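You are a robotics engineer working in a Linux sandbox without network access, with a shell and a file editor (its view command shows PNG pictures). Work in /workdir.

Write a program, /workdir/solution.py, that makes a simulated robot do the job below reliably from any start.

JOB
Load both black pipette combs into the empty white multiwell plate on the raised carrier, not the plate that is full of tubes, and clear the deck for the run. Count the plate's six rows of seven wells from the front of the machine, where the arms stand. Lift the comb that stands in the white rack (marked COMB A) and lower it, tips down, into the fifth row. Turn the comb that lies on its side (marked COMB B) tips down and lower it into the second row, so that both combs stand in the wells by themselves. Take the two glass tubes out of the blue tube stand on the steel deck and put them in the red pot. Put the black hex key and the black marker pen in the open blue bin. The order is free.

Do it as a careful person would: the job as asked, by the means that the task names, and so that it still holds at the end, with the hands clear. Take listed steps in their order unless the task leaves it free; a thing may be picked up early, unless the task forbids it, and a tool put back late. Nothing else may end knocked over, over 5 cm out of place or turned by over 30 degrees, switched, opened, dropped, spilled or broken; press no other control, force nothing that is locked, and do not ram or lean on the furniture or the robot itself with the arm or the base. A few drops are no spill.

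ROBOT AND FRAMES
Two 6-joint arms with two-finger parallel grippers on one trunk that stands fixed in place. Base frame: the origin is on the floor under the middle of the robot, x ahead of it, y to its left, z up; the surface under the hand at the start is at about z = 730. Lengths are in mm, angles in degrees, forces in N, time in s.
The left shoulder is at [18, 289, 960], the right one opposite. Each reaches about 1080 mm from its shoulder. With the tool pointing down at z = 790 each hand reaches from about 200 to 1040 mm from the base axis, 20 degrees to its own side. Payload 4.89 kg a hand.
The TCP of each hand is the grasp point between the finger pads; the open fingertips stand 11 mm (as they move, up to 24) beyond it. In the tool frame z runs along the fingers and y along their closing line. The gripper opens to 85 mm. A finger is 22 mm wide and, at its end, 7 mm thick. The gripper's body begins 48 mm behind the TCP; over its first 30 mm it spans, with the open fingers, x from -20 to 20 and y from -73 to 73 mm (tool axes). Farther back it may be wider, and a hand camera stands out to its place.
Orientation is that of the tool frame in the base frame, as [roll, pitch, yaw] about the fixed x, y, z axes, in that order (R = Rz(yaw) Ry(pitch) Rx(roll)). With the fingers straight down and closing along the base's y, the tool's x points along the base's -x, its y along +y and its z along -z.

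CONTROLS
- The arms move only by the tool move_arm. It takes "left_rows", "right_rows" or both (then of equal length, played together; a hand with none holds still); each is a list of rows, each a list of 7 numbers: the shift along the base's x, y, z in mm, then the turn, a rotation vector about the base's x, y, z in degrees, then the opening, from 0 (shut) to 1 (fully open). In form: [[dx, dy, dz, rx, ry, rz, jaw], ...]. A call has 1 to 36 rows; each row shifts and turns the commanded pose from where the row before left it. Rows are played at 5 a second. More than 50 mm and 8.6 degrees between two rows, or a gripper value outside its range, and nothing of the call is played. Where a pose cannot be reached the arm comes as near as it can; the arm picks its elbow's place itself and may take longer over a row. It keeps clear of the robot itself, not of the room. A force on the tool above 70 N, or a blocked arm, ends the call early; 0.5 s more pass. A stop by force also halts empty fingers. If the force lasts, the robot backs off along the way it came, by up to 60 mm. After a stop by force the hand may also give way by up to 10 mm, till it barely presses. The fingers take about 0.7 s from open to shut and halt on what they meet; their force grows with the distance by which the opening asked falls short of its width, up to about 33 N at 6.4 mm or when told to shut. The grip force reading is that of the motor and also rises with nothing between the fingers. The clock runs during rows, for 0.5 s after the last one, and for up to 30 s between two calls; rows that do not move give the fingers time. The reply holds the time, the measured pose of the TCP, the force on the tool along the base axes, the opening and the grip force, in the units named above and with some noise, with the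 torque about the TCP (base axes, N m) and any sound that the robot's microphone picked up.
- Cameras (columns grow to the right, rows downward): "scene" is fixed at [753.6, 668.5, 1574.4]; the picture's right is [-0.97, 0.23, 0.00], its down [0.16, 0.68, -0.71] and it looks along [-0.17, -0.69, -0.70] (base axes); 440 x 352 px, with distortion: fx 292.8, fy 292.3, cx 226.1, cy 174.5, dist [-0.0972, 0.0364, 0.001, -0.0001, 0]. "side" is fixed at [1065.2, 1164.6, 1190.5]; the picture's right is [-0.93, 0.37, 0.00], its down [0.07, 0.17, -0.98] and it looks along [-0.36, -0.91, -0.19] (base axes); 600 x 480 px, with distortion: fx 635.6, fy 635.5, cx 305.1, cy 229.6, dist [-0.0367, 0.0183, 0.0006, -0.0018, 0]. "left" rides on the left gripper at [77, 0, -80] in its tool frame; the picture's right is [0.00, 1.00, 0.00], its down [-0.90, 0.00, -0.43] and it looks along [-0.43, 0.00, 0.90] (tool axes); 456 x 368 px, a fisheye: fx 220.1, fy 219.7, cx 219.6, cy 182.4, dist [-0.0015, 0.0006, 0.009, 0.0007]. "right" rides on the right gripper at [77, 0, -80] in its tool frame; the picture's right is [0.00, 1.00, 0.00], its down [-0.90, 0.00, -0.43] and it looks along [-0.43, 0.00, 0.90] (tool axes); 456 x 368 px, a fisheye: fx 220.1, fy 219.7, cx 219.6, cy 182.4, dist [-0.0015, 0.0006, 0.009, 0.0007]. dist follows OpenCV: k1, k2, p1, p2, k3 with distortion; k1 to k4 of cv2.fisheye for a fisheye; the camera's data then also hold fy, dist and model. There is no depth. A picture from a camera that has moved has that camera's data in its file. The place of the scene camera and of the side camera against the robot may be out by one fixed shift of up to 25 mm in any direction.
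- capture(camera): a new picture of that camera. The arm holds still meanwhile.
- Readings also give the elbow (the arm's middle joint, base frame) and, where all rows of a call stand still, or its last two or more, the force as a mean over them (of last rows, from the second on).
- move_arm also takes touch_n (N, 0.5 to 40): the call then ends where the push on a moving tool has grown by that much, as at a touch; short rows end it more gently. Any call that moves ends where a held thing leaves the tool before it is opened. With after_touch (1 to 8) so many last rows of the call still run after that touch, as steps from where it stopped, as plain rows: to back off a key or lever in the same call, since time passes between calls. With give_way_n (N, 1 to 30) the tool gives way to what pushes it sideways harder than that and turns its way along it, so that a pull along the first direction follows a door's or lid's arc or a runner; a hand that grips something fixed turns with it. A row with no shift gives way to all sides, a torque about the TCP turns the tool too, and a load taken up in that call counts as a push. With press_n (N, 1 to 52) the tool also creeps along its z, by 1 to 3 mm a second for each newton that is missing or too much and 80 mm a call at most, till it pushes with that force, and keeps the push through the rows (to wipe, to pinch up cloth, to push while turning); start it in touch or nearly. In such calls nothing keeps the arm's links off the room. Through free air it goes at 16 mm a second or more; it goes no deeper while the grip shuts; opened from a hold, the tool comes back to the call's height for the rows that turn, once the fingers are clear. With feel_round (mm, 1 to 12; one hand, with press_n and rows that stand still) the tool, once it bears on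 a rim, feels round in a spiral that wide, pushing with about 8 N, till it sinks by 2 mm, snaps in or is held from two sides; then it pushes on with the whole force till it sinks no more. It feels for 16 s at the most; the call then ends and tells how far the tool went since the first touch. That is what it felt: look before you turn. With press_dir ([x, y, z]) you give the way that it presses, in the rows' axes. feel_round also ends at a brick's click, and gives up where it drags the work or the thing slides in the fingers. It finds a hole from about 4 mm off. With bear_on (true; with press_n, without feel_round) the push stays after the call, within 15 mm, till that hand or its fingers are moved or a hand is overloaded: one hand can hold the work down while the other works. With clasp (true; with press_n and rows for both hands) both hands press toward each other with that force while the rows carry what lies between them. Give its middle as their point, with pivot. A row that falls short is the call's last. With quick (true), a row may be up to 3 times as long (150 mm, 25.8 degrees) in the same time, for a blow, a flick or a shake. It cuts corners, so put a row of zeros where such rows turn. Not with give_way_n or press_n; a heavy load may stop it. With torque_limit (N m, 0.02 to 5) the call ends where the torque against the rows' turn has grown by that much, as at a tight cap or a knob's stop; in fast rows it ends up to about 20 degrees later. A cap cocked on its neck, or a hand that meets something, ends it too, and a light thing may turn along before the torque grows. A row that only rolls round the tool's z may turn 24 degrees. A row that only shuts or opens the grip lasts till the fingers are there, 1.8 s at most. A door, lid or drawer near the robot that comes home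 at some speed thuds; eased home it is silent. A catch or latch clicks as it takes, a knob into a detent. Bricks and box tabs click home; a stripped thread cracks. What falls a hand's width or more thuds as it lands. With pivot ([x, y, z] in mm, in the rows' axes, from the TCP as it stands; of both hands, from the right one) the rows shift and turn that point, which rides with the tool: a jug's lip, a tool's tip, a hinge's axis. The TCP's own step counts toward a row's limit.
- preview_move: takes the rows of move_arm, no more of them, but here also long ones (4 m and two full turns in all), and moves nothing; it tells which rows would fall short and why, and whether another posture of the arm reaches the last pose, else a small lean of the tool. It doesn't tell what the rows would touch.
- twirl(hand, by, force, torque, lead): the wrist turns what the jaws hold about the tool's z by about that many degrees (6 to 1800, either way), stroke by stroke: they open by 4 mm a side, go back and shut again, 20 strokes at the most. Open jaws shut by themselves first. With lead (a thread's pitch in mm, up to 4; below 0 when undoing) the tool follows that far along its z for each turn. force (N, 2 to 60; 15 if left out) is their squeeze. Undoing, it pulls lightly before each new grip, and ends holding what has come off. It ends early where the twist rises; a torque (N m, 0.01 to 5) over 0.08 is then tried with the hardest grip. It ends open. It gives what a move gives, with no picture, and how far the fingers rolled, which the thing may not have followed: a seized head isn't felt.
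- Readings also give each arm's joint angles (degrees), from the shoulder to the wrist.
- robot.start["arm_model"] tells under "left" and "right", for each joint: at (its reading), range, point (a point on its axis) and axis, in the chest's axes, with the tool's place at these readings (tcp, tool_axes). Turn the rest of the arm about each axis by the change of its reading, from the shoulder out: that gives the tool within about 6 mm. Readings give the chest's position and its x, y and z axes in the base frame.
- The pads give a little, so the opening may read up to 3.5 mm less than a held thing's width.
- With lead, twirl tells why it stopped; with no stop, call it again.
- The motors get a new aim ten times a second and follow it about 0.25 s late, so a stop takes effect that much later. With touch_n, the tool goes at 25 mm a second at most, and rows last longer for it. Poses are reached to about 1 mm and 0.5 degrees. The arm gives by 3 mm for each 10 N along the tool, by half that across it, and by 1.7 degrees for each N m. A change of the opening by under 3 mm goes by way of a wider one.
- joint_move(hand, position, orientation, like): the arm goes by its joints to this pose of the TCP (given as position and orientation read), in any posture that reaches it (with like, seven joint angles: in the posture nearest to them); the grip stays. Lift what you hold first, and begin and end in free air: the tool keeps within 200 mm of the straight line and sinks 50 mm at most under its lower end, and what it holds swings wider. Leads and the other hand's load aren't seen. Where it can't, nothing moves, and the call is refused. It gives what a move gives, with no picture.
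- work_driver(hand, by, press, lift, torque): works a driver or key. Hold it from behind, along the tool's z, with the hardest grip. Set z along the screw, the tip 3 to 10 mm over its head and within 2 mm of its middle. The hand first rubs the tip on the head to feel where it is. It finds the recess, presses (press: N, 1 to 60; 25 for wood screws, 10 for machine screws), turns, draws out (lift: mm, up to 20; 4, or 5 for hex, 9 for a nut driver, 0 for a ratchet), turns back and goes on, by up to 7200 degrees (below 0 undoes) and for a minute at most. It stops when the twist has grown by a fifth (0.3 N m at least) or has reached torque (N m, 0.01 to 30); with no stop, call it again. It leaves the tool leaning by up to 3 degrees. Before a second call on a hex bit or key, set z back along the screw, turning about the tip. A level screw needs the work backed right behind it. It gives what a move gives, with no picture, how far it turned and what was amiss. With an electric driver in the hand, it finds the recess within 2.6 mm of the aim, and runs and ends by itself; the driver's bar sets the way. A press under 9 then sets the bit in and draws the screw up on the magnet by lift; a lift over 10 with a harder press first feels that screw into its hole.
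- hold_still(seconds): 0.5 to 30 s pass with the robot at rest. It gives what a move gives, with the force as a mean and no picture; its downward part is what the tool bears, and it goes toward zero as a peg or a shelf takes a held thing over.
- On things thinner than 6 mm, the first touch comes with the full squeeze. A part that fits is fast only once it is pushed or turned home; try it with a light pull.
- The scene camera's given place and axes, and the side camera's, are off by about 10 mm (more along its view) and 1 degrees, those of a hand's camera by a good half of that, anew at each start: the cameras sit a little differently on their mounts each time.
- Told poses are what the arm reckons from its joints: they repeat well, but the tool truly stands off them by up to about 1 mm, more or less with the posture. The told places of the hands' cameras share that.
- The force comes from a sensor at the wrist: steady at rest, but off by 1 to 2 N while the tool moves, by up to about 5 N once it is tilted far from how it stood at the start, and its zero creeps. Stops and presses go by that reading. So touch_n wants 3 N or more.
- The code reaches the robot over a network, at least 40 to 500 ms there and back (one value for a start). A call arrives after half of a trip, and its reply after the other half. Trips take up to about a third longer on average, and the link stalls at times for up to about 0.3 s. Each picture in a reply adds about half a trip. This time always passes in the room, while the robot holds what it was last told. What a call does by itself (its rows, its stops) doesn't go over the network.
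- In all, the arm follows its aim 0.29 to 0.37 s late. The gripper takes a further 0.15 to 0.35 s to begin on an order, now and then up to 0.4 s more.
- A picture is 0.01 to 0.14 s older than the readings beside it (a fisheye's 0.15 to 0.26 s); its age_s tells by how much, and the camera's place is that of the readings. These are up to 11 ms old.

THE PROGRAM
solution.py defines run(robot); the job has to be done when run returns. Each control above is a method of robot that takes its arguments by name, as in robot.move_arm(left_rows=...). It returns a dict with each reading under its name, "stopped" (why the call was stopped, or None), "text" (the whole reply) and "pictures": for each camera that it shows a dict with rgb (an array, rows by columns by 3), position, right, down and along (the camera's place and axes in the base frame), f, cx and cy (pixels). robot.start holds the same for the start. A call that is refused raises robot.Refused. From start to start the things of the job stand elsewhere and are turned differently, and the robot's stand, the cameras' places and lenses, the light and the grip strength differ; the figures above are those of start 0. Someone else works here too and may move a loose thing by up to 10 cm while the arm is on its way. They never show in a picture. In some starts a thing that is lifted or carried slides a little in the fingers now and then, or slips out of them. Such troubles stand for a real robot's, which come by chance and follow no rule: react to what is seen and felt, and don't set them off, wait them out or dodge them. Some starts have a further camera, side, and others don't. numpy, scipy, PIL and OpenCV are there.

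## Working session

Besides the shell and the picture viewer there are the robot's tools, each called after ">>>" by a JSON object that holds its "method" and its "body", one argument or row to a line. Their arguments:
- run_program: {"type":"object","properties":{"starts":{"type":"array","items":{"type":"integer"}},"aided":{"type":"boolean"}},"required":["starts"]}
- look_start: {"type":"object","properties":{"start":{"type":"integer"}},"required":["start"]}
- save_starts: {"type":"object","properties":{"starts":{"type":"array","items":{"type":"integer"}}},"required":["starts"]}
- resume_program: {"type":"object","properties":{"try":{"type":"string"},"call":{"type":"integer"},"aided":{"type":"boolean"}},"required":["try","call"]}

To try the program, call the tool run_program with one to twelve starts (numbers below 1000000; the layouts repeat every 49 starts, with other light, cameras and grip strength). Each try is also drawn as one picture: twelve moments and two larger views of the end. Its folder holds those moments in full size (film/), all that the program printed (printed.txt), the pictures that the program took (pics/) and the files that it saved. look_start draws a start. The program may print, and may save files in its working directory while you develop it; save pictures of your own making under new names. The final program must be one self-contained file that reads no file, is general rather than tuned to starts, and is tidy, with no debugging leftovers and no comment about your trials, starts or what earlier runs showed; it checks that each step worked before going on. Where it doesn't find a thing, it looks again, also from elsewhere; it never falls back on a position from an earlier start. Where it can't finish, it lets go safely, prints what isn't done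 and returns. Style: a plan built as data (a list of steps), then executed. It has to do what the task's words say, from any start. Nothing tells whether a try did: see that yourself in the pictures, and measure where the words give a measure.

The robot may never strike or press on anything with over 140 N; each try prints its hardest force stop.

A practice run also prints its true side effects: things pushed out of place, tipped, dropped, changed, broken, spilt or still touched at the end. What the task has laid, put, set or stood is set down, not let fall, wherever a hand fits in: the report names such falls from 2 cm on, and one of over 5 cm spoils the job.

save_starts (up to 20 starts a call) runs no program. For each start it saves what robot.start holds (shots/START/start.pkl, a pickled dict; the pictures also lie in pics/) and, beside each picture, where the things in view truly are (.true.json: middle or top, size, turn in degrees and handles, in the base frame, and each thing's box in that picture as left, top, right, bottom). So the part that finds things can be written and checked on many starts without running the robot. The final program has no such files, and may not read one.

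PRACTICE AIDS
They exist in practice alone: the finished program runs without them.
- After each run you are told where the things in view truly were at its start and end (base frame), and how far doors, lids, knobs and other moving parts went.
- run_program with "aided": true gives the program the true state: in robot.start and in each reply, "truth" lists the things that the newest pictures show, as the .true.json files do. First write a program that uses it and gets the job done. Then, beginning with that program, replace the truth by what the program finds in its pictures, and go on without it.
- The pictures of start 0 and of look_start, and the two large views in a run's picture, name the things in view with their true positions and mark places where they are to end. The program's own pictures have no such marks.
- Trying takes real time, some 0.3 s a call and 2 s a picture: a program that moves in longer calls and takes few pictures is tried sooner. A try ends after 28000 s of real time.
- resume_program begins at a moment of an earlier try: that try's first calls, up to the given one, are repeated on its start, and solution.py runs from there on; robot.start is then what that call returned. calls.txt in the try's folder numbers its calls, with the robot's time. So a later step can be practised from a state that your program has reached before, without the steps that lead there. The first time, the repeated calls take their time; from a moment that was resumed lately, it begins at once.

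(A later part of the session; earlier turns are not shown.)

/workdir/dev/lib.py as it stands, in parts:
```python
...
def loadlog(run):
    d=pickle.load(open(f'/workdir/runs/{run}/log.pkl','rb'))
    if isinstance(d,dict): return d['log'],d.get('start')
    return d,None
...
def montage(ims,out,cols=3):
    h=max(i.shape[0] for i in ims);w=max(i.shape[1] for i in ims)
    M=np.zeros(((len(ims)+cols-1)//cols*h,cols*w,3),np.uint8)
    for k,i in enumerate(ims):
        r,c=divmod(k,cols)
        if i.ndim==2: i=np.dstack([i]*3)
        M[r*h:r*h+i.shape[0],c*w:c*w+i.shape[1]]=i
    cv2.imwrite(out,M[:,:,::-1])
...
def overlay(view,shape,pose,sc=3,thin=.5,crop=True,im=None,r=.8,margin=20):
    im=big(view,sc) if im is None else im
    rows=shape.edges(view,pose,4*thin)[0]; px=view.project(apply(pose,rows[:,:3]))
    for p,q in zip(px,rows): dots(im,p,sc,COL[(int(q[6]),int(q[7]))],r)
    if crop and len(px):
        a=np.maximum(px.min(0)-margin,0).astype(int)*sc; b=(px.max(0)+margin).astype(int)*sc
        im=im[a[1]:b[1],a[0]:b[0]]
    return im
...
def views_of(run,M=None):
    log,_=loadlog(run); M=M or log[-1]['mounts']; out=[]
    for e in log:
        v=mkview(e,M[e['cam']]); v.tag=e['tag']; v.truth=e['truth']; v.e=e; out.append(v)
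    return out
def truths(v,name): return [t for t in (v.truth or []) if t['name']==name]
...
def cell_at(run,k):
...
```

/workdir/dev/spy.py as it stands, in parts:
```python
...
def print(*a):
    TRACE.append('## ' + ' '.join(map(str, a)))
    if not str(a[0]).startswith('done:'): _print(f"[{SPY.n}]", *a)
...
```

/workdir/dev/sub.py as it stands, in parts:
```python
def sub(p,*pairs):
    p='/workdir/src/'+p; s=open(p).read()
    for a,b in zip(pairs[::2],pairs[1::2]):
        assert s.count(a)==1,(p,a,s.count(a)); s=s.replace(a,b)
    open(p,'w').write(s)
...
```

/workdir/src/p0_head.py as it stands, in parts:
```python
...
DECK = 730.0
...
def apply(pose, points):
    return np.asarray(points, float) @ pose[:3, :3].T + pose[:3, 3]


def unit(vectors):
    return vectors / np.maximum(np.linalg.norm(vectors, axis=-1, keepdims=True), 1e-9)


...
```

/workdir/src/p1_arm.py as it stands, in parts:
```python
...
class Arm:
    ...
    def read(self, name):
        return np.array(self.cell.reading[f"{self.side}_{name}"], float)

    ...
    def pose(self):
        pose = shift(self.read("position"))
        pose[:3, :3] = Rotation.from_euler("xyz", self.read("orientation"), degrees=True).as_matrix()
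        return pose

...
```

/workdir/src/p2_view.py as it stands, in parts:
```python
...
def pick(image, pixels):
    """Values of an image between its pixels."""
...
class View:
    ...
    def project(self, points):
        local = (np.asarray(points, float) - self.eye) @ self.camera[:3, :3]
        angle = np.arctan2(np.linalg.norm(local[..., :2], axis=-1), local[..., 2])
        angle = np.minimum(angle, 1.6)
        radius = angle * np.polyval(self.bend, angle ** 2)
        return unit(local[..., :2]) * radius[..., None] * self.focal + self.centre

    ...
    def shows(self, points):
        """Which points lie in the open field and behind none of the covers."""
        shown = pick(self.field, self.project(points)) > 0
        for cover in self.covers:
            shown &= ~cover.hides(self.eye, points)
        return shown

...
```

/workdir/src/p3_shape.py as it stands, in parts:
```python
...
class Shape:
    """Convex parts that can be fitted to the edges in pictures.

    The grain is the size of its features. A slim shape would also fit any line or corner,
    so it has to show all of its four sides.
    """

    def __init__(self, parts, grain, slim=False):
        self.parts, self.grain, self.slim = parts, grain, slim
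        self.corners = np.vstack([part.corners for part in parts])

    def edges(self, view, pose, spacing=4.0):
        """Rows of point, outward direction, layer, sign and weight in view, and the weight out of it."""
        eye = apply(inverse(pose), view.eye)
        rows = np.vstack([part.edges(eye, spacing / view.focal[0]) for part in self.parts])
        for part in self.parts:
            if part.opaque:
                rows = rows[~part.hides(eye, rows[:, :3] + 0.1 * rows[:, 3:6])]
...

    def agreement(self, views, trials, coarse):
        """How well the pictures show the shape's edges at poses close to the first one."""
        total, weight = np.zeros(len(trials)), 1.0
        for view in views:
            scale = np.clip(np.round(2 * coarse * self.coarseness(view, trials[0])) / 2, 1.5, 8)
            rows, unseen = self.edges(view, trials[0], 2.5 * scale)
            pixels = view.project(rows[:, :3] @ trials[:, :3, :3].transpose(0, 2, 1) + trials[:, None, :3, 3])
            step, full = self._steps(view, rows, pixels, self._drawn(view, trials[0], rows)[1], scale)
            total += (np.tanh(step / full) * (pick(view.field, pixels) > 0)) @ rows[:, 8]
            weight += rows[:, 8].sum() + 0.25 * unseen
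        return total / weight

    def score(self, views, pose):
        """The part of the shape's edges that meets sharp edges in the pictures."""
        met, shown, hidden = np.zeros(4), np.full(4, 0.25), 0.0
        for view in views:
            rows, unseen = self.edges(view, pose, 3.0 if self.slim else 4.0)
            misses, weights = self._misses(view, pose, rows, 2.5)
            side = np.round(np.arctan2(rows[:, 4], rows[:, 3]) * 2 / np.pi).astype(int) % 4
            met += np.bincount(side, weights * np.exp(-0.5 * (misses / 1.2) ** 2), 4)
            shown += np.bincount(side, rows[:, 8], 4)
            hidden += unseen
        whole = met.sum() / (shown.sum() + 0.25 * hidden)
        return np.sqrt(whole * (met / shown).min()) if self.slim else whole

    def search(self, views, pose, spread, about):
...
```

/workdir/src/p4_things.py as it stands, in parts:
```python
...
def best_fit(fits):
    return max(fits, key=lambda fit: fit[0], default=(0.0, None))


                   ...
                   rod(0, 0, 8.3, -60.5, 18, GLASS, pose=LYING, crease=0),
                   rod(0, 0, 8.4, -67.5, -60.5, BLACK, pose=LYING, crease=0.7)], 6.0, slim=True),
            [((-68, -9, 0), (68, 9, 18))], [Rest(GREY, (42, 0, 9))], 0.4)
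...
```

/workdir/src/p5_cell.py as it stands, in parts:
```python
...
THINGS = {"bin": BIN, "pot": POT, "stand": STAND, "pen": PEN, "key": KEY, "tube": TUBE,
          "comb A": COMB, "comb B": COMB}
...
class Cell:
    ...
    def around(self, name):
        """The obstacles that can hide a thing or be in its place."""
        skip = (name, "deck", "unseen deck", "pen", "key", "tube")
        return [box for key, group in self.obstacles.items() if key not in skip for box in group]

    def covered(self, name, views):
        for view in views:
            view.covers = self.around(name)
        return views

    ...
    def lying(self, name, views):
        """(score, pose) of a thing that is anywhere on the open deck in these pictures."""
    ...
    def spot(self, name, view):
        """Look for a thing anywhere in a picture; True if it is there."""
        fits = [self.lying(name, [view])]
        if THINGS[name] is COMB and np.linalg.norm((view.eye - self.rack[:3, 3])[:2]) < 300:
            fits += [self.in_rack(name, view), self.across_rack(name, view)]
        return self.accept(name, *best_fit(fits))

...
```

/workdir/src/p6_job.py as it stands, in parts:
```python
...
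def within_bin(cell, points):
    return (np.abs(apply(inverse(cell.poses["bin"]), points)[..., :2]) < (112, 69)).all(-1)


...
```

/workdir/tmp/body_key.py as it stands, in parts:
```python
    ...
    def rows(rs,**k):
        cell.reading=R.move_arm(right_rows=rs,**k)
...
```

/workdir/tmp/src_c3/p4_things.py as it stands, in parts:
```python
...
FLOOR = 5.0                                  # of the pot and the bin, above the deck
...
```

```bash
cd /workdir && ./mk.sh && python3 -c "import solution" && cat dev/lib.py dev/spy.py dev/mock.py dev/m2.py dev/resume.py dev/sub.py dev/tr.sh
```

```text
1838 solution.py
import pickle, glob, sys, os, time
import numpy as np, cv2
np.set_printoptions(suppress=True, precision=2, linewidth=170)
for _f in sorted(glob.glob('/workdir/src/p[0-9]_*.py')):
    exec(compile(open(_f).read(), _f, 'exec'))
def toolpose(state, side):
    p=shift(state[f'{side}_position']); p[:3,:3]=Rotation.from_euler('xyz',state[f'{side}_orientation'],degrees=True).as_matrix(); return p
def loadlog(run):
    d=pickle.load(open(f'/workdir/runs/{run}/log.pkl','rb'))
    if isinstance(d,dict): return d['log'],d.get('start')
    return d,None
def mkview(e,mount=None):
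    s=e['state']; c=e['cam']
    return View(e['pic'],np.zeros(6) if mount is None else np.array(mount,float),toolpose(s,c),s[f'{c}_finger_gap'])
def montage(ims,out,cols=3):
    h=max(i.shape[0] for i in ims);w=max(i.shape[1] for i in ims)
    M=np.zeros(((len(ims)+cols-1)//cols*h,cols*w,3),np.uint8)
    for k,i in enumerate(ims):
        r,c=divmod(k,cols)
        if i.ndim==2: i=np.dstack([i]*3)
        M[r*h:r*h+i.shape[0],c*w:c*w+i.shape[1]]=i
    cv2.imwrite(out,M[:,:,::-1])
def big(view,sc=2):
    return cv2.resize(view.rgb.astype(np.uint8),None,fx=sc,fy=sc,interpolation=cv2.INTER_CUBIC)
def dots(im,px,sc=2,col=(255,0,0),r=1):
    for p in np.reshape(px,(-1,2)):
        if np.isfinite(p).all() and np.abs(p).max()<2000: cv2.circle(im,(int(((p[0]+.5)*sc-.5)*8),int(((p[1]+.5)*sc-.5)*8)),int(r*8),col,-1,cv2.LINE_AA,3)
    return im
COL={(0,-1):(255,60,60),(0,1):(60,160,255),(0,0):(0,255,0),(1,1):(255,255,0),(2,1):(255,255,0),(3,1):(255,200,0)}
def overlay(view,shape,pose,sc=3,thin=.5,crop=True,im=None,r=.8,margin=20):
    im=big(view,sc) if im is None else im
    rows=shape.edges(view,pose,4*thin)[0]; px=view.project(apply(pose,rows[:,:3]))
    for p,q in zip(px,rows): dots(im,p,sc,COL[(int(q[6]),int(q[7]))],r)
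    if crop and len(px):
        a=np.maximum(px.min(0)-margin,0).astype(int)*sc; b=(px.max(0)+margin).astype(int)*sc
        im=im[a[1]:b[1],a[0]:b[0]]
    return im
def oldviews(run,M):
    log,_=loadlog(run); out=[]
    for e in log:
        if 'cam' not in e or e['cam'] not in M: out.append(None); continue
        if 'pic' not in e: e['pic']=e['pictures'][e['cam']]
        v=mkview(e,M[e['cam']]); v.tag=e['tag']; v.truth=e['truth']; out.append(v)
    return out
M0={'right':[3.59,5.83,16.66,-0.09,0.36,0.06],'left':[5.98,3.26,8.49,0.28,0.6,0.26]}
def ortho(v,P,ar,br,sc=5,step=10):
    a=np.arange(ar[0],ar[1],1/sc); b=np.arange(br[0],br[1],1/sc)
    A,B=np.meshgrid(a,b); im=cv2.remap(v.rgb,v.project(apply(P,np.dstack([A,B,A*0]))).astype(np.float32),None,cv2.INTER_CUBIC).clip(0,255).astype(np.uint8)
    ov=im.copy()
    for x in range(int(np.ceil(ar[0]/step))*step,int(ar[1]),step):
        c=int(round((x-ar[0])*sc)); cv2.line(ov,(c,0),(c,9999),(0,255,0),1)
        for i in (im,ov): cv2.putText(i,str(x),(c-8,10),0,.35,(255,255,0),1)
    for y in range(int(np.ceil(br[0]/step))*step,int(br[1]),step):
        c=int(round((y-br[0])*sc)); cv2.line(ov,(0,c),(9999,c),(0,255,0),1)
        for i in (im,ov): cv2.putText(i,str(y),(0,c+4),0,.35,(255,255,0),1)
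    return cv2.addWeighted(im,.8,ov,.2,0)
def closeness(S,views,pose,sig=.8):
    t=0;n=0
    for v in views:
        rows=S.edges(v,pose)[0]; m,w=S._misses(v,pose,rows,2.5)
        t+=(w*np.exp(-.5*(m/sig)**2)).sum(); n+=rows[:,8].sum()
    return t/max(n,1)
def tune(make,P,groups,steps=(1.5,.7,.3),only=None,sig=.8):
    """groups: list of [views,pose,spread,pivot]"""
    def cost(P):
        S=make(**P); return sum(closeness(S,g[0],g[1],sig)*len(g[0]) for g in groups)/sum(len(g[0]) for g in groups)
    for st in steps:
        S=make(**P)
        for g in groups: g[1]=S.refine(g[0],g[1],g[2],g[1]@shift(g[3]))
        best=cost(P)
        for k in (only or P):
            for d in (st,-st):
                moved_=False
                while True:
                    Q=dict(P); Q[k]=round(P[k]+d,2); c=cost(Q)
                    if c>best+1e-5: best,P,moved_=c,Q,True
                    else: break
                if moved_: break
        print(st,round(best,3),flush=True)
    print(P); return P
def views_of(run,M=None):
    log,_=loadlog(run); M=M or log[-1]['mounts']; out=[]
    for e in log:
        v=mkview(e,M[e['cam']]); v.tag=e['tag']; v.truth=e['truth']; v.e=e; out.append(v)
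    return out
def truths(v,name): return [t for t in (v.truth or []) if t['name']==name]
def save(im,name='tmp/a.png'): cv2.imwrite('/workdir/'+name,im[:,:,::-1])
def recal(run):
    V=views_of(run); M={}; G={}
    for g,k,s in((WELLS,'find_plate/_cal','right'),(RACK_HOLES,'find_rack/_cal','left')):
        G[s],M[s]=g.calibrate([v for v in V if v.tag.startswith(k)])
    V=views_of(run,M); return V,M,G
def comb_true(t):
    return shift(t['centre'])@turn(Z,t['yaw']+90)@turn(Y,t['tilt'])@shift(-10,0,-80.5)
class FakeRobot:
    def __init__(s,start): s.start=start
def cell_at(run,k):
    log,start=loadlog(run); e=log[k]
    if 'arm_model' not in start: start=loadlog('013_start4')[1]
    c=Cell(FakeRobot({**start,**e['state']})); c.plate,c.rack=e['plate'],e['rack']
    for n in('unseen deck','unseen machine'): c.obstacles.pop(n,None)
    c.obstacles.update({n:[Obstacle(c.plate,*b) for b in bs] for n,bs in MACHINE.items()}); c.obstacles['rack']=[Obstacle(c.rack,*RACK)]
    for n,p in e['poses'].items(): c.note(n,p)
    for a in (c.left,c.right): a.mount=e['mounts'][a.side]
    return c


# ======================= development logging =======================
import pickle, time as _time, traceback as _tb, inspect as _insp
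LOG, TRACE = [], []
def _where():
    skip = ('_where', 'capture', 'move_arm', '_play', 'follow', '<lambda>', '<listcomp>', '<genexpr>', 'run', '_run', 'spied', 'look', 'look_from')
    f, names = _insp.currentframe(), []
    while f is not None and f.f_code.co_name != '_run' and len(names) < 12:
        if f.f_code.co_name == 'run': break
        if f.f_code.co_name not in skip: names.append(f.f_code.co_name)
        f = f.f_back
    return '/'.join(names[::-1])
def _r(v, n=1): return np.round(np.array(v, float), n).tolist()
def _p(pose): return f"{_r(pose[:3,3])} yaw{bearing(pose[:3,0]):.1f} z{_r(pose[:3,2],3)}"
class Spy:
    def __init__(s, robot):
        s.r, s.start, s.last, s.Refused, s.n, s.truth, s.cell = robot, robot.start, robot.start, robot.Refused, 0, robot.start.get('truth'), None
    def move_arm(s, **k):
        side = 'left' if 'left_rows' in k else 'right'
        s.n += 1
        s.last = o = s.r.move_arm(**k)
        TRACE.append(f"{s.n} t{o['time']:.0f} {side[0]} {_where()} n{len(k[side+'_rows'])} -> {_r(o[side+'_position'])} F{_r(o[side+'_contact_force'])} T{_r(o[side+'_wrist_torque'],2)} gap{o[side+'_finger_gap']} g{o[side+'_grasp_force']}" + (f" STOP {o['stopped'][:70]}" if o['stopped'] else '') + ''.join(f" {key}={o[key]}" for key in o if 'sound' in key or 'hear' in key))
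        return o
    def hold_still(s, **k):
        s.n += 1
        s.last = o = s.r.hold_still(**k)
        TRACE.append(f"{s.n} t{o['time']:.0f} hold {_where()} L{_r(o['left_contact_force'])} R{_r(o['right_contact_force'])}")
        return o
    def capture(s, camera):
        s.n += 1
        o = s.r.capture(camera=camera)
        s.truth = o.get('truth')
        c = s.cell
        LOG.append(dict(cam=camera, pic=o['pictures'][camera], state={k: v for k, v in s.last.items() if k not in ('pictures', 'arm_model', 'truth')},
                        truth=o.get('truth'), tag=_where(), call=s.n, poses=dict(c.poses), plate=c.plate, rack=c.rack,
                        mounts=dict(left=c.left.mount, right=c.right.mount), held={a.side: (a.held.name, a.held.pose.copy()) for a in (c.left, c.right) if a.held}))
        TRACE.append(f"{s.n} PIC{len(LOG)-1} {camera} {_where()}")
        return o
_TRUE = {'comb A': 'pipette comb', 'comb B': 'pipette comb', 'tube': 'glass tube', 'pot': 'reject pot', 'bin': 'parts bin', 'pen': 'marker pen', 'key': 'hex key'}
_MID = {'comb A': (10, 0, 80.5), 'comb B': (10, 0, 80.5), 'tube': (0, 0, 46), 'pot': (0, 0, 43), 'bin': (0, 0, 62.5), 'pen': (0, 0, 9), 'key': (0, 15.5, 2.5)}
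def _err(name, pose):
    T = [t for t in (SPY.truth or []) if t['name'] == _TRUE.get(name)]
    if not T or pose is None: return ''
    c = apply(pose, _MID[name]); t = min(T, key=lambda t: np.linalg.norm(c - t['centre']))
    s = f" ERR{_r(c - t['centre'])} tyaw{t['yaw']} tilt{t['tilt']}/{angle_between(pose[:3,2],Z):.1f}"
    if name.startswith('comb'): s += f" dyaw{(bearing(pose[:3,1])-t['yaw']+90)%180-90:.1f} H{_r(apply(pose,(HANDLE_X,0,140))-t['handles'][0])}"
    return s
def _wrap(owner, name, show):
    plain = owner[name] if isinstance(owner, dict) else getattr(owner, name)
    def spied(*a, **k):
        t = _time.process_time(); out = plain(*a, **k)
        TRACE.append(f"      {name}: {show(out, *a)} cpu{_time.process_time()-t:.1f}"); return out
    if isinstance(owner, dict): owner[name] = spied
    else: setattr(owner, name, spied)
_name = lambda th: [n for n in THINGS if THINGS[n] is th][0]
_wrap(Cell, 'note', lambda o, c, n, p: f"{n} {None if p is None else _p(p)}{_err(n, p)}")
_wrap(Thing, 'spot', lambda o, th, *a: f"{_name(th)} {o[0]:.2f}")
_wrap(Cell, 'standing', lambda o, c, n, *a: f"{n} {o[0]:.2f} {_p(o[1])}{_err(n, o[1])}")
_wrap(Grid, 'calibrate', lambda o, *a: f"{_p(o[0])} {_r(o[1],2)}")
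_wrap(globals(), 'fit_tube', lambda o, *a: f"{o[0]:.2f}{_err('tube', o[1])}")
_wrap(globals(), 'measure_held_comb', lambda o, a, *r: f"{_p(a.pose @ a.held.pose)}{_err(a.held.name, a.pose @ a.held.pose)}")
_score = Shape.score
def _scored(sh, views, pose):
    v = _score(sh, views, pose)
    if 'spot' not in _where() and 'fit_tube' not in _where(): TRACE.append(f"        score {v:.2f}")
    return v
Shape.score = _scored
_print = print
def print(*a):
    TRACE.append('## ' + ' '.join(map(str, a)))
    if not str(a[0]).startswith('done:'): _print(f"[{SPY.n}]", *a)
_init = Cell.__init__
def _cellinit(c, robot): _init(c, robot); robot.cell = c
Cell.__init__ = _cellinit
_run = run
def run(robot):
    global SPY
    SPY = Spy(robot)
    try: _run(SPY)
    except Exception: _print(_tb.format_exc()[-900:])
    finally:
        pickle.dump(dict(log=LOG, start={k: v for k, v in robot.start.items()}), open('log.pkl', 'wb'))
        open('trace.txt', 'w').write('\n'.join(TRACE) + '\n')
from lib import *
import lib, json
exec(open('/workdir/dev/truth.py').read())
class Mock:
    class Refused(Exception): pass
    def __init__(s,st):
        s.start=st; s.r={k:v for k,v in st.items()}; s.ch={k:Chain(st,k) for k in('left','right')}; s.block={'left':0,'right':0}; s.t=0; s.n=0; s.pics=0
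    def move_arm(s,left_rows=None,right_rows=None,**k):
        side='left' if left_rows else 'right'; rows=left_rows or right_rows; ch=s.ch[side]
        r=dict(s.r); q=np.array(r[side+'_joint angles'],float); P=toolpose(r,side)
        for row in rows:
            if np.linalg.norm(row[:3])>50 or np.linalg.norm(row[3:6])>8.6: raise s.Refused(str(row))
            Q=turn(row[3:6])@P; Q[:3,3]=P[:3,3]+row[:3]; P=Q
            j=ch.solve(P,q[ch.used])
            if j is None: print('   MOCK unreachable',side,P[:3,3]); break
            q[ch.used]=j; s.t+=.2
        s.t+=.8; s.n+=1
        P=ch.forward(q[ch.used])[0]
        r[side+'_position']=P[:3,3]; r[side+'_orientation']=Rotation.from_matrix(P[:3,:3]).as_euler('xyz',degrees=True); r[side+'_joint angles']=q
        r[side+'_finger_gap']=max(rows[-1][6]*85,s.block[side]); r['stopped']=None; s.r=r; return r
def one(n,edit=None):
    st=pickle.load(open(f'shots/{n}/start.pkl','rb')); T={}
    for f in glob.glob(f'shots/{n}/pics/*.true.json'):
        d=json.load(open(f)); d=d if isinstance(d,list) else d.get('things',d)
        for t in d: T[(t['name'],tuple(t.get('centre',t.get('top'))))]=t
    W=true_poses(T.values())
    if 'plate' not in W or any(k not in W for k in('pot','bin','pen','key')): print(n,'incomplete',list(W)); return
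    off=shift(W['plate'][:3,3]-[880.6,-183,991.4])
    W['rack']=off@placed(702,340,774,0); W['stand']=off@placed(650,-310,730,0)
    W['comb A']=off@shift(632.6,340,735.8)@turn(Y,5.3); W['comb B']=off@shift(915,91,751)@turn(Z,8)@turn(Y,90)@shift(-10,0,-80.5)
    W['tubes']=[W['stand']@shift(0,0,11),W['stand']@shift(0,72,11)]
    if edit: edit(W)
    if os.environ.get('W'): print({k:(W[k][:2,3].round(),round(bearing(W[k][:3,0]))) for k in('pen','key','bin','pot','stand')})
    m=Mock(st); notes=[]
    class V: covers=[]
    def look(a): m.pics+=1; return V()
    Arm.look=look
    Grid.find=lambda g,v:W['plate' if g is WELLS else 'rack']
    def cal(g,vs): notes.append(f'cal{len(vs)}'); return W['plate' if g is WELLS else 'rack'],np.zeros(6)
    Grid.calibrate=cal
    def spot(c,name,v): c.note(name,W[name]); return True
    Cell.spot=Cell.confirm=spot
    Cell.standing=lambda c,name,v,g:(1,W[name])
    lib.fit_tube=lambda c,v,g:max([(float(apart(g,t)[0]<9),t) for t in W['tubes']]+[(0,g)],key=lambda x:x[0])
    lib.lies_in_bin=lambda c,a,nm:c.look_at(a,apply(c.poses['bin'],(0,0,5)),300) is not None
    lib.measure_held_comb=lambda a:None
    def tk(c,a,name,w,sq):
        m.block[a.side]=w-.5
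        notes.append(f"{name}:lean{angle_between(a.pose[:3,2],-Z):.0f},room{a.clearance(a.joints,ignore=('deck',name)):.0f}")
        if name=='tube': W['tubes']=[t for t in W['tubes'] if apart(t,c.poses['tube'])[0]>5]
        TK(c,a,name,w,sq)
    def lg(c,a,sp,away):
        nm=a.held.name; W[nm]=a.pose@a.held.pose; m.block[a.side]=0
        notes.append(f">{a.clearance(a.joints,load=np.zeros((0,3)),ignore=('deck',)):.0f}")
        if nm=='comb B': notes.append(str((apply(W[nm],COMB.middle)-off[:3,3])[:2].round())+f'{bearing(W[nm][:3,2]):.0f}')
        LG(c,a,sp,away)
    def feel(a,goal,force=4,speed=4):
        FE(a,lifted(goal,6) if force==3.5 else lifted(goal,8) if force==6 else lifted(goal,5) if force==4 else goal,force,speed); return force<7
    Arm.feel=feel
    lib.take,lib.let_go=tk,lg
    out=[]; lib.print=lambda *a:out.append(' '.join(map(str,a)))
    t=time.time()
    try: lib.run(m)
    except Failed as e: out.append('CRASH '+str(e))
    print(n,W['plate'][:2,3].round(),f'{m.t:.0f}s {m.n}c {m.pics}p cpu{time.time()-t:.0f}',' '.join(notes).replace('lean','').replace('room','').replace('cal8 cal8','').replace('tube:0,19 >7 ','').replace('comb ',''),list(dict.fromkeys(o for o in out if not o.startswith(('done','not done')) and o!='the job is done'))[:4],flush=True)
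TK,LG,FE=lib.take,lib.let_go,Arm.feel
if __name__=='__main__':
    for n in sys.argv[1:]: one(int(n))
from mock import *
import traceback
def why(a,q,**k):
    c=a.cell; full=c.obstacles; out={}
    for n in full:
        if full[n]: out[n]=round(a.clearance(q,ignore=[m for m in full if m!=n],**k))
    return {n:v for n,v in out.items() if v<30}
R0=Arm._route
def route(a,goal):
    try: return R0(a,goal)
    except Failed:
        print('route',a.pose[:3,3],a.joints,why(a,a.joints),'->',a.chain.forward(goal)[0][:3,3],goal,why(a,goal)); raise
Arm._route=route
D0=lib.draw_closer
def dc(c,a,name,row):
    p=c.poses[name]
    for lean in(8,16,22,28):
        g=lying_grasp(p,lean)
        print(lean,[None if (q:=a.chain.solve(x)) is None else why(a,q,gap=45) for x in(g,backed(g,110))])
    D0(c,a,name,row)
for n in sys.argv[1:]: one(int(n))
"""python3 dev/resume.py RUN PIC body.py : builds solution.py that rebuilds the cell as at that picture and runs body(cell)"""
import sys,pickle,base64,subprocess,glob,numpy as np
run,k,body=sys.argv[1],int(sys.argv[2]),sys.argv[3]
d=pickle.load(open(f'/workdir/runs/{run}/log.pkl','rb')); e=d['log'][k]
def plain(x):
    if isinstance(x,np.ndarray): return x.tolist()
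    if isinstance(x,dict): return {k:plain(v) for k,v in x.items()}
    if isinstance(x,(list,tuple)): return [plain(v) for v in x]
    if isinstance(x,np.generic): return x.item()
    return x
S=plain(dict(start={k:v for k,v in d['start'].items() if k in('arm_model','chest position')},state={k:v for k,v in e['state'].items() if k!='text'},**{k:e[k] for k in('poses','plate','rack','mounts','held')}))
src=''.join(open(f).read() for f in sorted(glob.glob('/workdir/src/p[0-9]_*.py')))
src+=f'''
_S={S!r}
def run(robot):
    robot.start={{**_S['start'],**_S['state'],**robot.start}}; robot.last=robot.start
    cell=Cell(robot); A=np.array
    cell.plate,cell.rack=A(_S['plate']),A(_S['rack'])
    for k in('unseen deck','unseen machine'): cell.obstacles.pop(k,None)
    cell.obstacles.update({{n:[Obstacle(cell.plate,*b) for b in bs] for n,bs in MACHINE.items()}}); cell.obstacles['rack']=[Obstacle(cell.rack,*RACK)]
    for n,p in _S['poses'].items(): cell.note(n,None if p is None else A(p))
    for a in(cell.left,cell.right):
        a.mount=A(_S['mounts'][a.side]); a.opening=min(a.gap,85.)
        if a.side in _S['held']:
            n,p=_S['held'][a.side]; a.held=Held(n,A(p),a.gap,[a.pose,a.pose]); a.opening=0.0 if n!='tube' else 18.5
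    body(cell)
'''+open(body).read()+open('/workdir/dev/spy.py').read()
open('/workdir/solution.py','w').write(src); print('call',e['call'])
def sub(p,*pairs):
    p='/workdir/src/'+p; s=open(p).read()
    for a,b in zip(pairs[::2],pairs[1::2]):
        assert s.count(a)==1,(p,a,s.count(a)); s=s.replace(a,b)
    open(p,'w').write(s)
def between(p,a,b,new):
    p='/workdir/src/'+p; s=open(p).read(); i=s.index(a); j=s.index(b,i+1) if b else len(s)
    open(p,'w').write(s[:i]+new+s[j:])
#!/bin/bash
# tr.sh RUN FROM TO : trace between call numbers
awk -v a=$2 -v b=$3 '/^[0-9]+ /{n=$1} n>=a && n<=b' /workdir/runs/$1/trace.txt | sed 's/load_comb\///; s/stopped in row/row/; s/ cpu0\.0//; s/(right hand)//; s/(left hand)//; s/the force on the tool changed by as.*/touch/; s/z\[-\?0\.0, -\?0\.0, 1\.0\]//; s/, / /g' | cut -c1-${4:-190}
```

```bash
cd /workdir && ls runs shots | head -100; cat dev/fp2.py; ls tmp | head -80
```

```text
runs:
004_start0
005_start0
006_start0
007_start2
008_start0
008_start14
009_start0
009_start3
010_start0
011_start0
012_start0
012_start5
013_start1
013_start2
013_start4
013_start6
013_start7
013_start8
014_start4
015_start4
016_start4
017_start4

shots:
0
1
10
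11
12
13
14
15
16
17
18
19
2
20
21
22
23
24
25
26
27
28
29
3
30
31
32
33
34
35
36
37
38
39
4
40
41
42
43
44
45
46
47
48
5
6
7
8
9
exec(open('dev/lib.py').read())
VV={}
def feats(th,v,p):
    rows,un=th.shape.edges(v,p,3)
    if len(rows)<5: return 0,0,0
    m,w=th.shape._misses(v,p,rows,2.5); val=w*np.exp(-.5*(m/1.2)**2)
    px,ow=th.shape._drawn(v,p,rows)
    ring=px+7*ow; hull=np.zeros(v.grey.shape,np.uint8)
    for part in th.shape.parts: cv2.fillConvexPoly(hull,cv2.convexHull(v.project(apply(p,part.corners)).astype(np.int32)),1)
    d=cv2.distanceTransform(1-hull,cv2.DIST_L2,3); band=(d>6)&(d<10)&(v.field>0)
    smooth=1-v.detail()[band].mean()
    # weakest side
    o=rows[:,3:6]@p[:3,:3].T; a=np.round((np.degrees(np.arctan2(o[:,1],o[:,0]))-bearing(p[:3,0] if abs(p[2,0])<.5 else p[:3,2]))/90)%4
    g=[val[a==k].sum()/rows[a==k,8].sum() for k in range(4) if (a==k).sum()>=4]
    return smooth,min(g+[1]),un/(un+rows[:,8].sum())
for name in sys.argv[1:]:
    th=THINGS[name]; R=[]
    for run,k,s,err,p,dist in pickle.load(open(f'tmp/fp_{name}.pkl','rb')):
        if run not in VV: VV[run]=views_of(run)
        v=VV[run][k]
        if s>th.least*.9: R.append((s,*feats(th,v,p),err,dist,run[-6:],k,apply(p,th.middle)[:2].astype(int).tolist()))
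    T=np.array([r[:4] for r in R if r[4]<4]); print(name,'true',len(T)); print(np.percentile(T,[0,5,25,50],axis=0).T)
    F=[r for r in R if r[4]>60]; print('false',len(F))
    for r in sorted(F,key=lambda r:-r[0]*(.2+r[1]))[:9]: print('  %.2f smooth %.2f weak %.2f unseen %.2f'%r[:4],int(r[5]),*r[6:])
a.png
b.png
b.py
bin.pkl
body.py
body_a.py
body_key.py
body_tube.py
c.png
comb.pkl
e.py
fp_key.pkl
fp_pen.pkl
fp_tube.pkl
k1.py
k2.py
k3.py
m.png
m2.png
mockA.txt
mockB.txt
mount0.pkl
o1
o2
src_c3
tubeP.pkl
```

```bash
cd /workdir && cat dev/fp.py; cat dev/truth.py; python3 - <<'E'
exec(open('dev/lib.py').read())
log,_=loadlog('013_start4')
for k,e in enumerate(log): print(k,e['call'],e['cam'],e['tag'][-50:], end=' | ')
E
```

```text
exec(open('dev/lib.py').read())
name=sys.argv[1]; th=THINGS[name]; TR={'key':'hex key','pen':'marker pen','tube':'glass tube'}[name]; MID={'key':(0,15.5,2.5),'pen':(0,0,9),'tube':(0,0,46)}[name]
out=[]
for run in sys.argv[2:]:
    V=views_of(run); last=max(k for k,v in enumerate(V) if v.e['poses'].get('stand') is not None)
    for k,v in enumerate(V):
        if not ((v.tag.endswith('look_at') or v.tag.endswith('stow/approach')) and v.eye[2]<1200 and 'bin' not in v.tag and 'row' not in v.tag and 'find_rack' not in v.tag): continue
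        c=cell_at(run,k if v.e['poses'].get('stand') is not None else k+4)
        def allowed(p):
            room=np.min([b.distance(p) for b in c.around(name)],axis=0); return (room>-2)&(p[:,0]>200)&(np.hypot(p[:,0],p[:,1])<1150)
        c.covered(name,[v]); t0=time.time()
        F=[f for r in th.rests for f in th.fits([v],r,DECK,allowed)]
        T=[t['centre'] for t in truths(v,TR) if t['centre'][2]<745]
        for s,p in F:
            err=min([np.linalg.norm(apply(p,MID)-t) for t in T]+[999])
            out.append((run,k,s,err,p,np.linalg.norm(v.eye-apply(p,MID)),v.covers))
        if T and not any(o[3]<5 for o in out if o[:2]==(run,k)): print(run,k,'missed',v.tag[-30:],int(np.linalg.norm(v.eye-T[0])),v.shows(np.array(T,float)),'%.0fs'%(time.time()-t0))
pickle.dump([o[:6] for o in out],open(f'tmp/fp_{name}.pkl','wb'))
def true_poses(T):
    """poses in my frames from a list of true things"""
    W={'tubes':[],'combs':[]}
    for t in T:
        n=t['name']; c=np.array(t.get('centre',t.get('top')),float); yaw=t.get('yaw',0)
        if n=='left plate fifth row': W['plate']=placed(c[0]-45.4,c[1],991.4,yaw+90)
        if n=='reject pot': W['pot']=placed(c[0],c[1],730,0)
        if n=='parts bin': W['bin']=placed(c[0],c[1],730,yaw-90)
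        if n=='marker pen': W['pen']=placed(c[0],c[1],c[2]-9,yaw)
        if n=='hex key': W['key']=placed(c[0],c[1],c[2]-2.3,yaw)@shift(0,-15.5,0)
        if n=='glass tube' and c[2]<880: W['tubes'].append(shift(c[0],c[1],741))
        if n=='pipette comb':
            h=np.array(t['handles'][0],float)
            if t['tilt']>60: W['combs'].append(shift(c)@turn(Z,yaw+90)@turn(Y,90)@shift(-10,0,-80.5))
            else: W['combs'].append(shift(c)@turn(Z,yaw+90)@turn(Y,t['tilt'])@shift(-10,0,-80.5))
    return W
0 3 right _plain_run/find_plate/_calibrate | 1 5 right _plain_run/find_plate/_calibrate | 2 7 right _plain_run/find_plate/_calibrate | 3 9 right _plain_run/find_plate/_calibrate | 4 11 right _plain_run/find_plate/_calibrate | 5 13 right _plain_run/find_plate/_calibrate | 6 15 right _plain_run/find_plate/_calibrate | 7 18 right _plain_run/find_plate/_calibrate | 8 21 left _plain_run/find_rack/_calibrate | 9 23 left _plain_run/find_rack/_calibrate | 10 26 left _plain_run/find_rack/_calibrate | 11 28 left _plain_run/find_rack/_calibrate | 12 30 left _plain_run/find_rack/_calibrate | 13 32 left _plain_run/find_rack/_calibrate | 14 34 left _plain_run/find_rack/_calibrate | 15 37 left _plain_run/find_rack/_calibrate | 16 39 left _plain_run/find_rack/look_at | 17 41 left _plain_run/find_rack/look_at | 18 44 right _plain_run/survey/look_at | 19 46 right _plain_run/survey/look_at | 20 48 right _plain_run/survey/look_at | 21 50 right _plain_run/survey/look_at | 22 52 right ain_run/discard_tube/tubes_in_stand/locate/look_at | 23 54 right _plain_run/discard_tube/tubes_in_stand | 24 56 right _plain_run/discard_tube/tubes_in_stand | 25 58 right _plain_run/discard_tube/approach | 26 64 right _plain_run/discard_tube/over | 27 70 right ain_run/discard_tube/tubes_in_stand/locate/look_at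 | 28 72 right _plain_run/discard_tube/tubes_in_stand | 29 74 right _plain_run/discard_tube/tubes_in_stand | 30 76 right _plain_run/discard_tube/approach | 31 83 right _plain_run/discard_tube/over | 32 89 right _plain_run/stow/locate/look_at | 33 91 right _plain_run/stow/approach | 34 99 right _plain_run/stow/locate/look_at | 35 101 right _plain_run/stow/approach | 36 108 right _plain_run | 37 110 right _plain_run/stow/locate/look_at | 38 112 right _plain_run/stow/approach | 39 120 right _plain_run/stow/over | 40 127 right _plain_run/stow/lies_in_bin/look_at | 41 129 right _plain_run/load_comb/take_standing/approach | 42 134 right _plain_run/load_comb/seat/measure_held_comb | 43 138 right _plain_run/load_comb/seat/measure_held_comb | 44 140 right _plain_run/load_comb/seat/measure_held_comb | 45 147 right _plain_run/load_comb/stands_in_row/look_at | 46 150 left _plain_run/load_comb/take_lying/locate/look_at | 47 152 left lain_run/load_comb/take_lying/draw_closer/approach | 48 160 left _plain_run/load_comb/take_lying/locate/look_at | 49 162 left _plain_run/load_comb/take_lying/approach | 50 167 left _plain_run/load_comb/seat/measure_held_comb | 51 171 left _plain_run/load_comb/seat/measure_held_comb | 52 173 left _plain_run/load_comb/seat/measure_held_comb | 53 181 left _plain_run/load_comb/stands_in_row/look_at | 
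```

```bash
cd /workdir && cat > dev/fp.py <<'E'
exec(open('dev/lib.py').read())
TR={'key':'hex key','pen':'marker pen','tube':'glass tube'}; MID={'key':(0,15.5,2.5),'pen':(0,0,9),'tube':(0,0,46)}
name=sys.argv[1]; th=THINGS[name]
good=[];bad=[];inb=[]
for run in sys.argv[2:]:
    V=views_of(run)
    for k,v in enumerate(V):
        if not ((v.tag.endswith('look_at') or v.tag.endswith('stow/approach')) and v.eye[2]<1200 and 'row' not in v.tag and 'find_rack' not in v.tag): continue
        c=cell_at(run,k if v.e['poses'].get('stand') is not None else k+4); t0=time.time()
        T=[t['centre'] for t in truths(v,TR[name])]
        if 'bin' in v.tag:
            s,p=best_fit([th.spot(c.covered(name,[v]),r,DECK+FLOOR,lambda pts:within_bin(c,pts)) for r in th.rests])
            err=min([np.linalg.norm(apply(p,MID[name])-t) for t in T]+[999]) if p is not None else 999
            inb.append(f"{run[-1]}/{k}:{s:.2f}/e{err:.0f}/{'in' if T and within_bin(c,np.array(T[0])) else 'out'}"); continue
        s,p=c.lying(name,[v])
        err=min([np.linalg.norm(apply(p,MID[name])-t) for t in T]+[999]) if p is not None else 999
        vis=bool(T) and v.shows(np.array(T,float))[0] and unit(v.eye-T[0])[2]>.6 and not within_bin(c,np.array(T[0]))
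        d=int(np.linalg.norm(v.eye-T[0])) if T else 0
        if err<6: good.append((round(s,2),d,run[-1],k))
        else: bad.append((round(s,2),int(err),'VIS' if vis else '',d,run[-1],k))
print(name,'true',len(good),sorted(good)[:14],np.median([g[0] for g in good]))
print('false',len(bad),sorted(bad)[::-1][:8]); print('missed',[b for b in bad if b[2]]); print('bin',inb)
E
R="013_start1 013_start2 013_start4 013_start6 013_start7 013_start8"
(python3 dev/fp.py key $R > tmp/o1 2>&1 &  python3 dev/fp.py pen $R > tmp/o2 2>&1; wait); sed 's/np.float64//g' tmp/o1 tmp/o2
```

```text
key true 55 [((0.47), 248, '1', 36), ((0.48), 471, '4', 19), ((0.5), 502, '8', 19), ((0.52), 219, '4', 33), ((0.54), 380, '4', 27), ((0.54), 416, '4', 22), ((0.56), 207, '1', 33), ((0.56), 214, '2', 33), ((0.56), 239, '2', 32), ((0.57), 525, '8', 21), ((0.6), 234, '8', 33), ((0.61), 219, '4', 35), ((0.61), 221, '7', 35), ((0.62), 243, '4', 32)] 0.77
false 23 [((0.47), 254, '', 398, '8', 22), ((0.36), 520, '', 594, '2', 45), ((0.29), 310, '', 456, '6', 37), ((0.25), 494, '', 421, '2', 46), ((0.21), 344, '', 421, '6', 38), ((0.2), 340, '', 423, '7', 36), ((0.2), 163, 'VIS', 570, '4', 18), ((0.18), 242, '', 560, '1', 46)]
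missed [((0.2), 163, 'VIS', 570, '4', 18), ((0.16), 451, 'VIS', 459, '4', 37), ((0.15), 236, 'VIS', 415, '7', 27)]
bin ['1/38:0.14/e318/out', '2/39:0.46/e2/in', '4/40:0.09/e382/out', '6/36:0.65/e2/in', '6/40:0.39/e7/in', '7/39:0.11/e249/out', '8/35:0.58/e2/in', '8/39:0.20/e21/in']
pen true 40 [((0.18), 264, '4', 34), ((0.27), 423, '1', 27), ((0.29), 427, '6', 22), ((0.42), 252, '1', 33), ((0.43), 264, '4', 32), ((0.43), 441, '4', 22), ((0.43), 442, '4', 21), ((0.45), 293, '2', 32), ((0.54), 264, '1', 32), ((0.54), 478, '2', 19), ((0.55), 266, '4', 33), ((0.56), 516, '4', 18), ((0.58), 205, '1', 36), ((0.58), 414, '4', 19)] 0.63
false 38 [((0.48), 487, '', 572, '2', 45), ((0.47), 7, 'VIS', 560, '1', 18), ((0.33), 228, 'VIS', 450, '2', 21), ((0.3), 12, 'VIS', 385, '8', 22), ((0.29), 11, 'VIS', 428, '6', 27), ((0.24), 10, 'VIS', 446, '1', 22), ((0.23), 12, 'VIS', 385, '8', 27), ((0.22), 538, '', 489, '6', 20)]
missed [((0.47), 7, 'VIS', 560, '1', 18), ((0.24), 10, 'VIS', 446, '1', 22), ((0.33), 228, 'VIS', 450, '2', 21), ((0.16), 8, 'VIS', 428, '2', 27), ((0.14), 42, 'VIS', 213, '2', 37), ((0.18), 13, 'VIS', 420, '4', 27), ((0.21), 14, 'VIS', 270, '4', 35), ((0.17), 8, 'VIS', 513, '6', 18), ((0.29), 11, 'VIS', 428, '6', 27), ((0.3), 12, 'VIS', 385, '8', 22), ((0.23), 12, 'VIS', 385, '8', 27)]
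bin ['1/38:0.63/e1/in', '2/39:0.66/e2/in', '4/40:0.64/e2/in', '6/36:0.06/e320/out', '6/40:0.71/e4/in', '7/39:0.63/e1/in', '8/35:0.08/e302/out', '8/39:0.68/e4/in']
```

```bash
cd /workdir && cat > tmp/e.py <<'E'
exec(open('dev/lib.py').read())
ims=[]
for run,k,name in (('4',34,'pen'),('4',35,'pen'),('2',37,'pen'),('1',33,'pen'),('2',45,'pen'),('8',22,'key')):
    run='013_start'+run; v=views_of(run)[k]; c=cell_at(run,k); s,p=c.lying(name,[v]); print(v.tag[-30:],s,apply(p,THINGS[name].middle))
    im=overlay(v,THINGS[name].shape,p,sc=2,crop=False,r=.6); q=(v.project(apply(p,THINGS[name].middle))*2).astype(int); a=np.clip(q-160,0,[912-320,736-320])
    ims.append(im[a[1]:a[1]+320,a[0]:a[0]+320])
montage(ims,'tmp/a.png',3)
E
python3 tmp/e.py
```

```text
_plain_run/stow/locate/look_at 0.18337812193024405 [ 410.96 -111.79  739.  ]
_plain_run/stow/approach 0.21376617370620973 [ 418.94 -107.32  739.  ]
_plain_run/stow/approach 0.1442166105307773 [550.33 -11.96 739.  ]
_plain_run/stow/approach 0.4246314345309443 [462.86 -38.66 739.  ]
comb/take_lying/locate/look_at 0.47867122779768484 [823.39 107.12 739.  ]
/tubes_in_stand/locate/look_at 0.4687206419641802 [ 398.22 -168.49  732.5 ]
```

View /workdir/tmp/a.png

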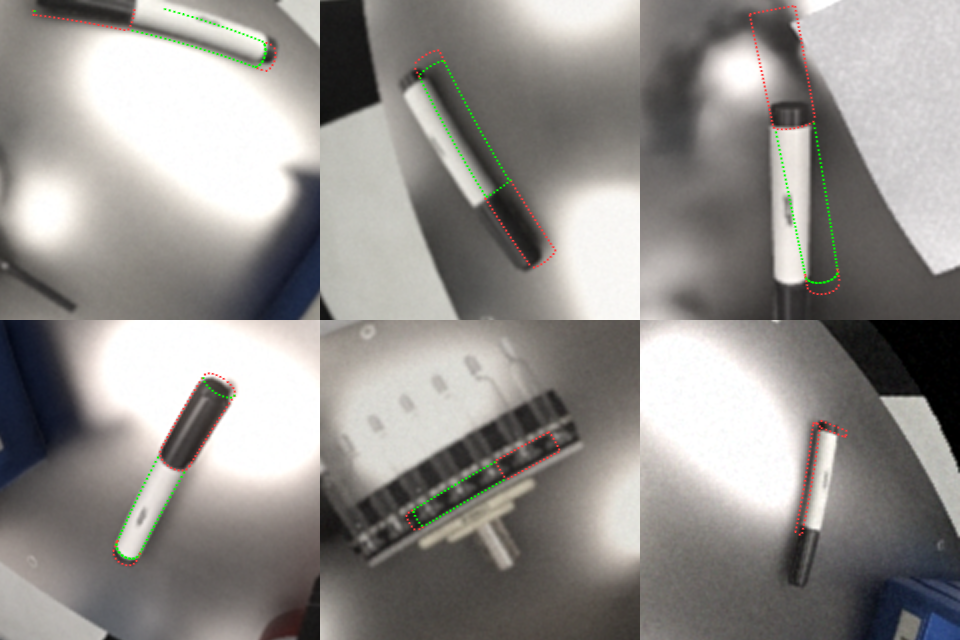

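```bash
cd /workdir && python3 - <<'E'
exec(open('dev/sub.py').read())
sub('p3_shape.py',
'''    so it has to show all of its four sides.
    """

    def __init__(self, parts, grain, slim=False):
        self.parts, self.grain, self.slim = parts, grain, slim
''','''    so it has to show all of its four sides. Tones are points that look dark, and points that look light.
    """

    def __init__(self, parts, grain, slim=False, tones=None):
        self.parts, self.grain, self.slim, self.tones = parts, grain, slim, tones
''',
'''    def agreement(self, views, trials, coarse):''','''    def _toned(self, views, trials):
        """How well the pictures show the shape's tones at some poses, from 0 to 1."""
        if self.tones is None or not views:
            return np.ones(len(trials))
        dark, light = (np.median([pick(view.grey, view.project(apply_each(trials, points))) for view in views], (0, 2))
                       for points in self.tones)
        return np.clip(2.2 * (1 - dark / (light + 1)), 0.1, 1)

    def agreement(self, views, trials, coarse):''',
'''view.project(rows[:, :3] @ trials[:, :3, :3].transpose(0, 2, 1) + trials[:, None, :3, 3])''','''view.project(apply_each(trials, rows[:, :3]))''',
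'''        return total / weight
''','''        return total / weight * self._toned(views, trials)
''',
'''        whole = met.sum() / (shown.sum() + 0.25 * hidden)
        return np.sqrt(whole * (met / shown).min()) if self.slim else whole
''','''        whole = met.sum() / (shown.sum() + 0.25 * hidden)
        return (np.sqrt(whole * (met / shown).min()) if self.slim else whole) * self._toned(views, pose[None])[0]
''')
sub('p0_head.py','''def unit(vectors):''','''def apply_each(poses, points):
    return np.asarray(points, float) @ poses[:, :3, :3].transpose(0, 2, 1) + poses[:, None, :3, 3]


def unit(vectors):''')
sub('p4_things.py','''crease=0.7)], 6.0, slim=True),''','''crease=0.7)], 6.0, slim=True,
                  tones=[[(x, 0, 9) for x in np.linspace(*span, 7)] for span in ((28, 60), (-50, 8))]),''')
sub('p5_cell.py','''skip = (name, "deck", "unseen deck", "pen", "key", "tube")''','''skip = (name, "deck", "unseen deck", "key", "tube")''')
E
R="013_start1 013_start2 013_start4 013_start6 013_start7 013_start8"
(python3 dev/fp.py key $R > tmp/o1 2>&1 &  python3 dev/fp.py pen $R > tmp/o2 2>&1; wait); sed 's/np.float64//g' tmp/o1 tmp/o2
```

```text
key true 57 [((0.16), 415, '7', 27), ((0.18), 570, '4', 18), ((0.47), 248, '1', 36), ((0.48), 471, '4', 19), ((0.5), 502, '8', 19), ((0.52), 219, '4', 33), ((0.54), 380, '4', 27), ((0.54), 416, '4', 22), ((0.56), 207, '1', 33), ((0.56), 214, '2', 33), ((0.56), 239, '2', 32), ((0.57), 525, '8', 21), ((0.6), 234, '8', 33), ((0.61), 219, '4', 35)] 0.74
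false 21 [((0.37), 41, '', 398, '8', 22), ((0.36), 520, '', 594, '2', 45), ((0.25), 494, '', 421, '2', 46), ((0.21), 439, 'VIS', 459, '4', 37), ((0.21), 344, '', 421, '6', 38), ((0.2), 340, '', 423, '7', 36), ((0.18), 345, '', 374, '7', 37), ((0.18), 242, '', 560, '1', 46)]
missed [((0.21), 439, 'VIS', 459, '4', 37)]
bin ['1/38:0.01/e321/out', '2/39:0.54/e2/in', '4/40:0.03/e403/out', '6/36:0.65/e2/in', '6/40:0.05/e66/in', '7/39:0.03/e296/out', '8/35:0.58/e2/in', '8/39:0.04/e11/in']
pen true 42 [((0.18), 264, '4', 34), ((0.26), 423, '1', 27), ((0.29), 427, '6', 22), ((0.35), 293, '2', 32), ((0.4), 264, '4', 32), ((0.42), 252, '1', 33), ((0.43), 441, '4', 22), ((0.43), 442, '4', 21), ((0.5), 270, '4', 35), ((0.54), 264, '1', 32), ((0.54), 478, '2', 19), ((0.55), 266, '4', 33), ((0.56), 450, '2', 21), ((0.56), 516, '4', 18)] 0.625
false 36 [((0.46), 7, 'VIS', 560, '1', 18), ((0.39), 41, 'VIS', 213, '2', 37), ((0.33), 11, 'VIS', 385, '8', 22), ((0.28), 478, '', 402, '2', 46), ((0.28), 11, 'VIS', 428, '6', 27), ((0.24), 466, '', 572, '2', 45), ((0.24), 10, 'VIS', 446, '1', 22), ((0.23), 81, 'VIS', 385, '8', 27)]
missed [((0.46), 7, 'VIS', 560, '1', 18), ((0.24), 10, 'VIS', 446, '1', 22), ((0.15), 8, 'VIS', 428, '2', 27), ((0.39), 41, 'VIS', 213, '2', 37), ((0.18), 13, 'VIS', 420, '4', 27), ((0.19), 9, 'VIS', 513, '6', 18), ((0.28), 11, 'VIS', 428, '6', 27), ((0.33), 11, 'VIS', 385, '8', 22), ((0.23), 81, 'VIS', 385, '8', 27)]
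bin ['1/38:0.63/e1/in', '2/39:0.66/e2/in', '4/40:0.64/e2/in', '6/36:0.05/e320/out', '6/40:0.70/e4/in', '7/39:0.62/e1/in', '8/35:0.04/e225/out', '8/39:0.68/e4/in']
```

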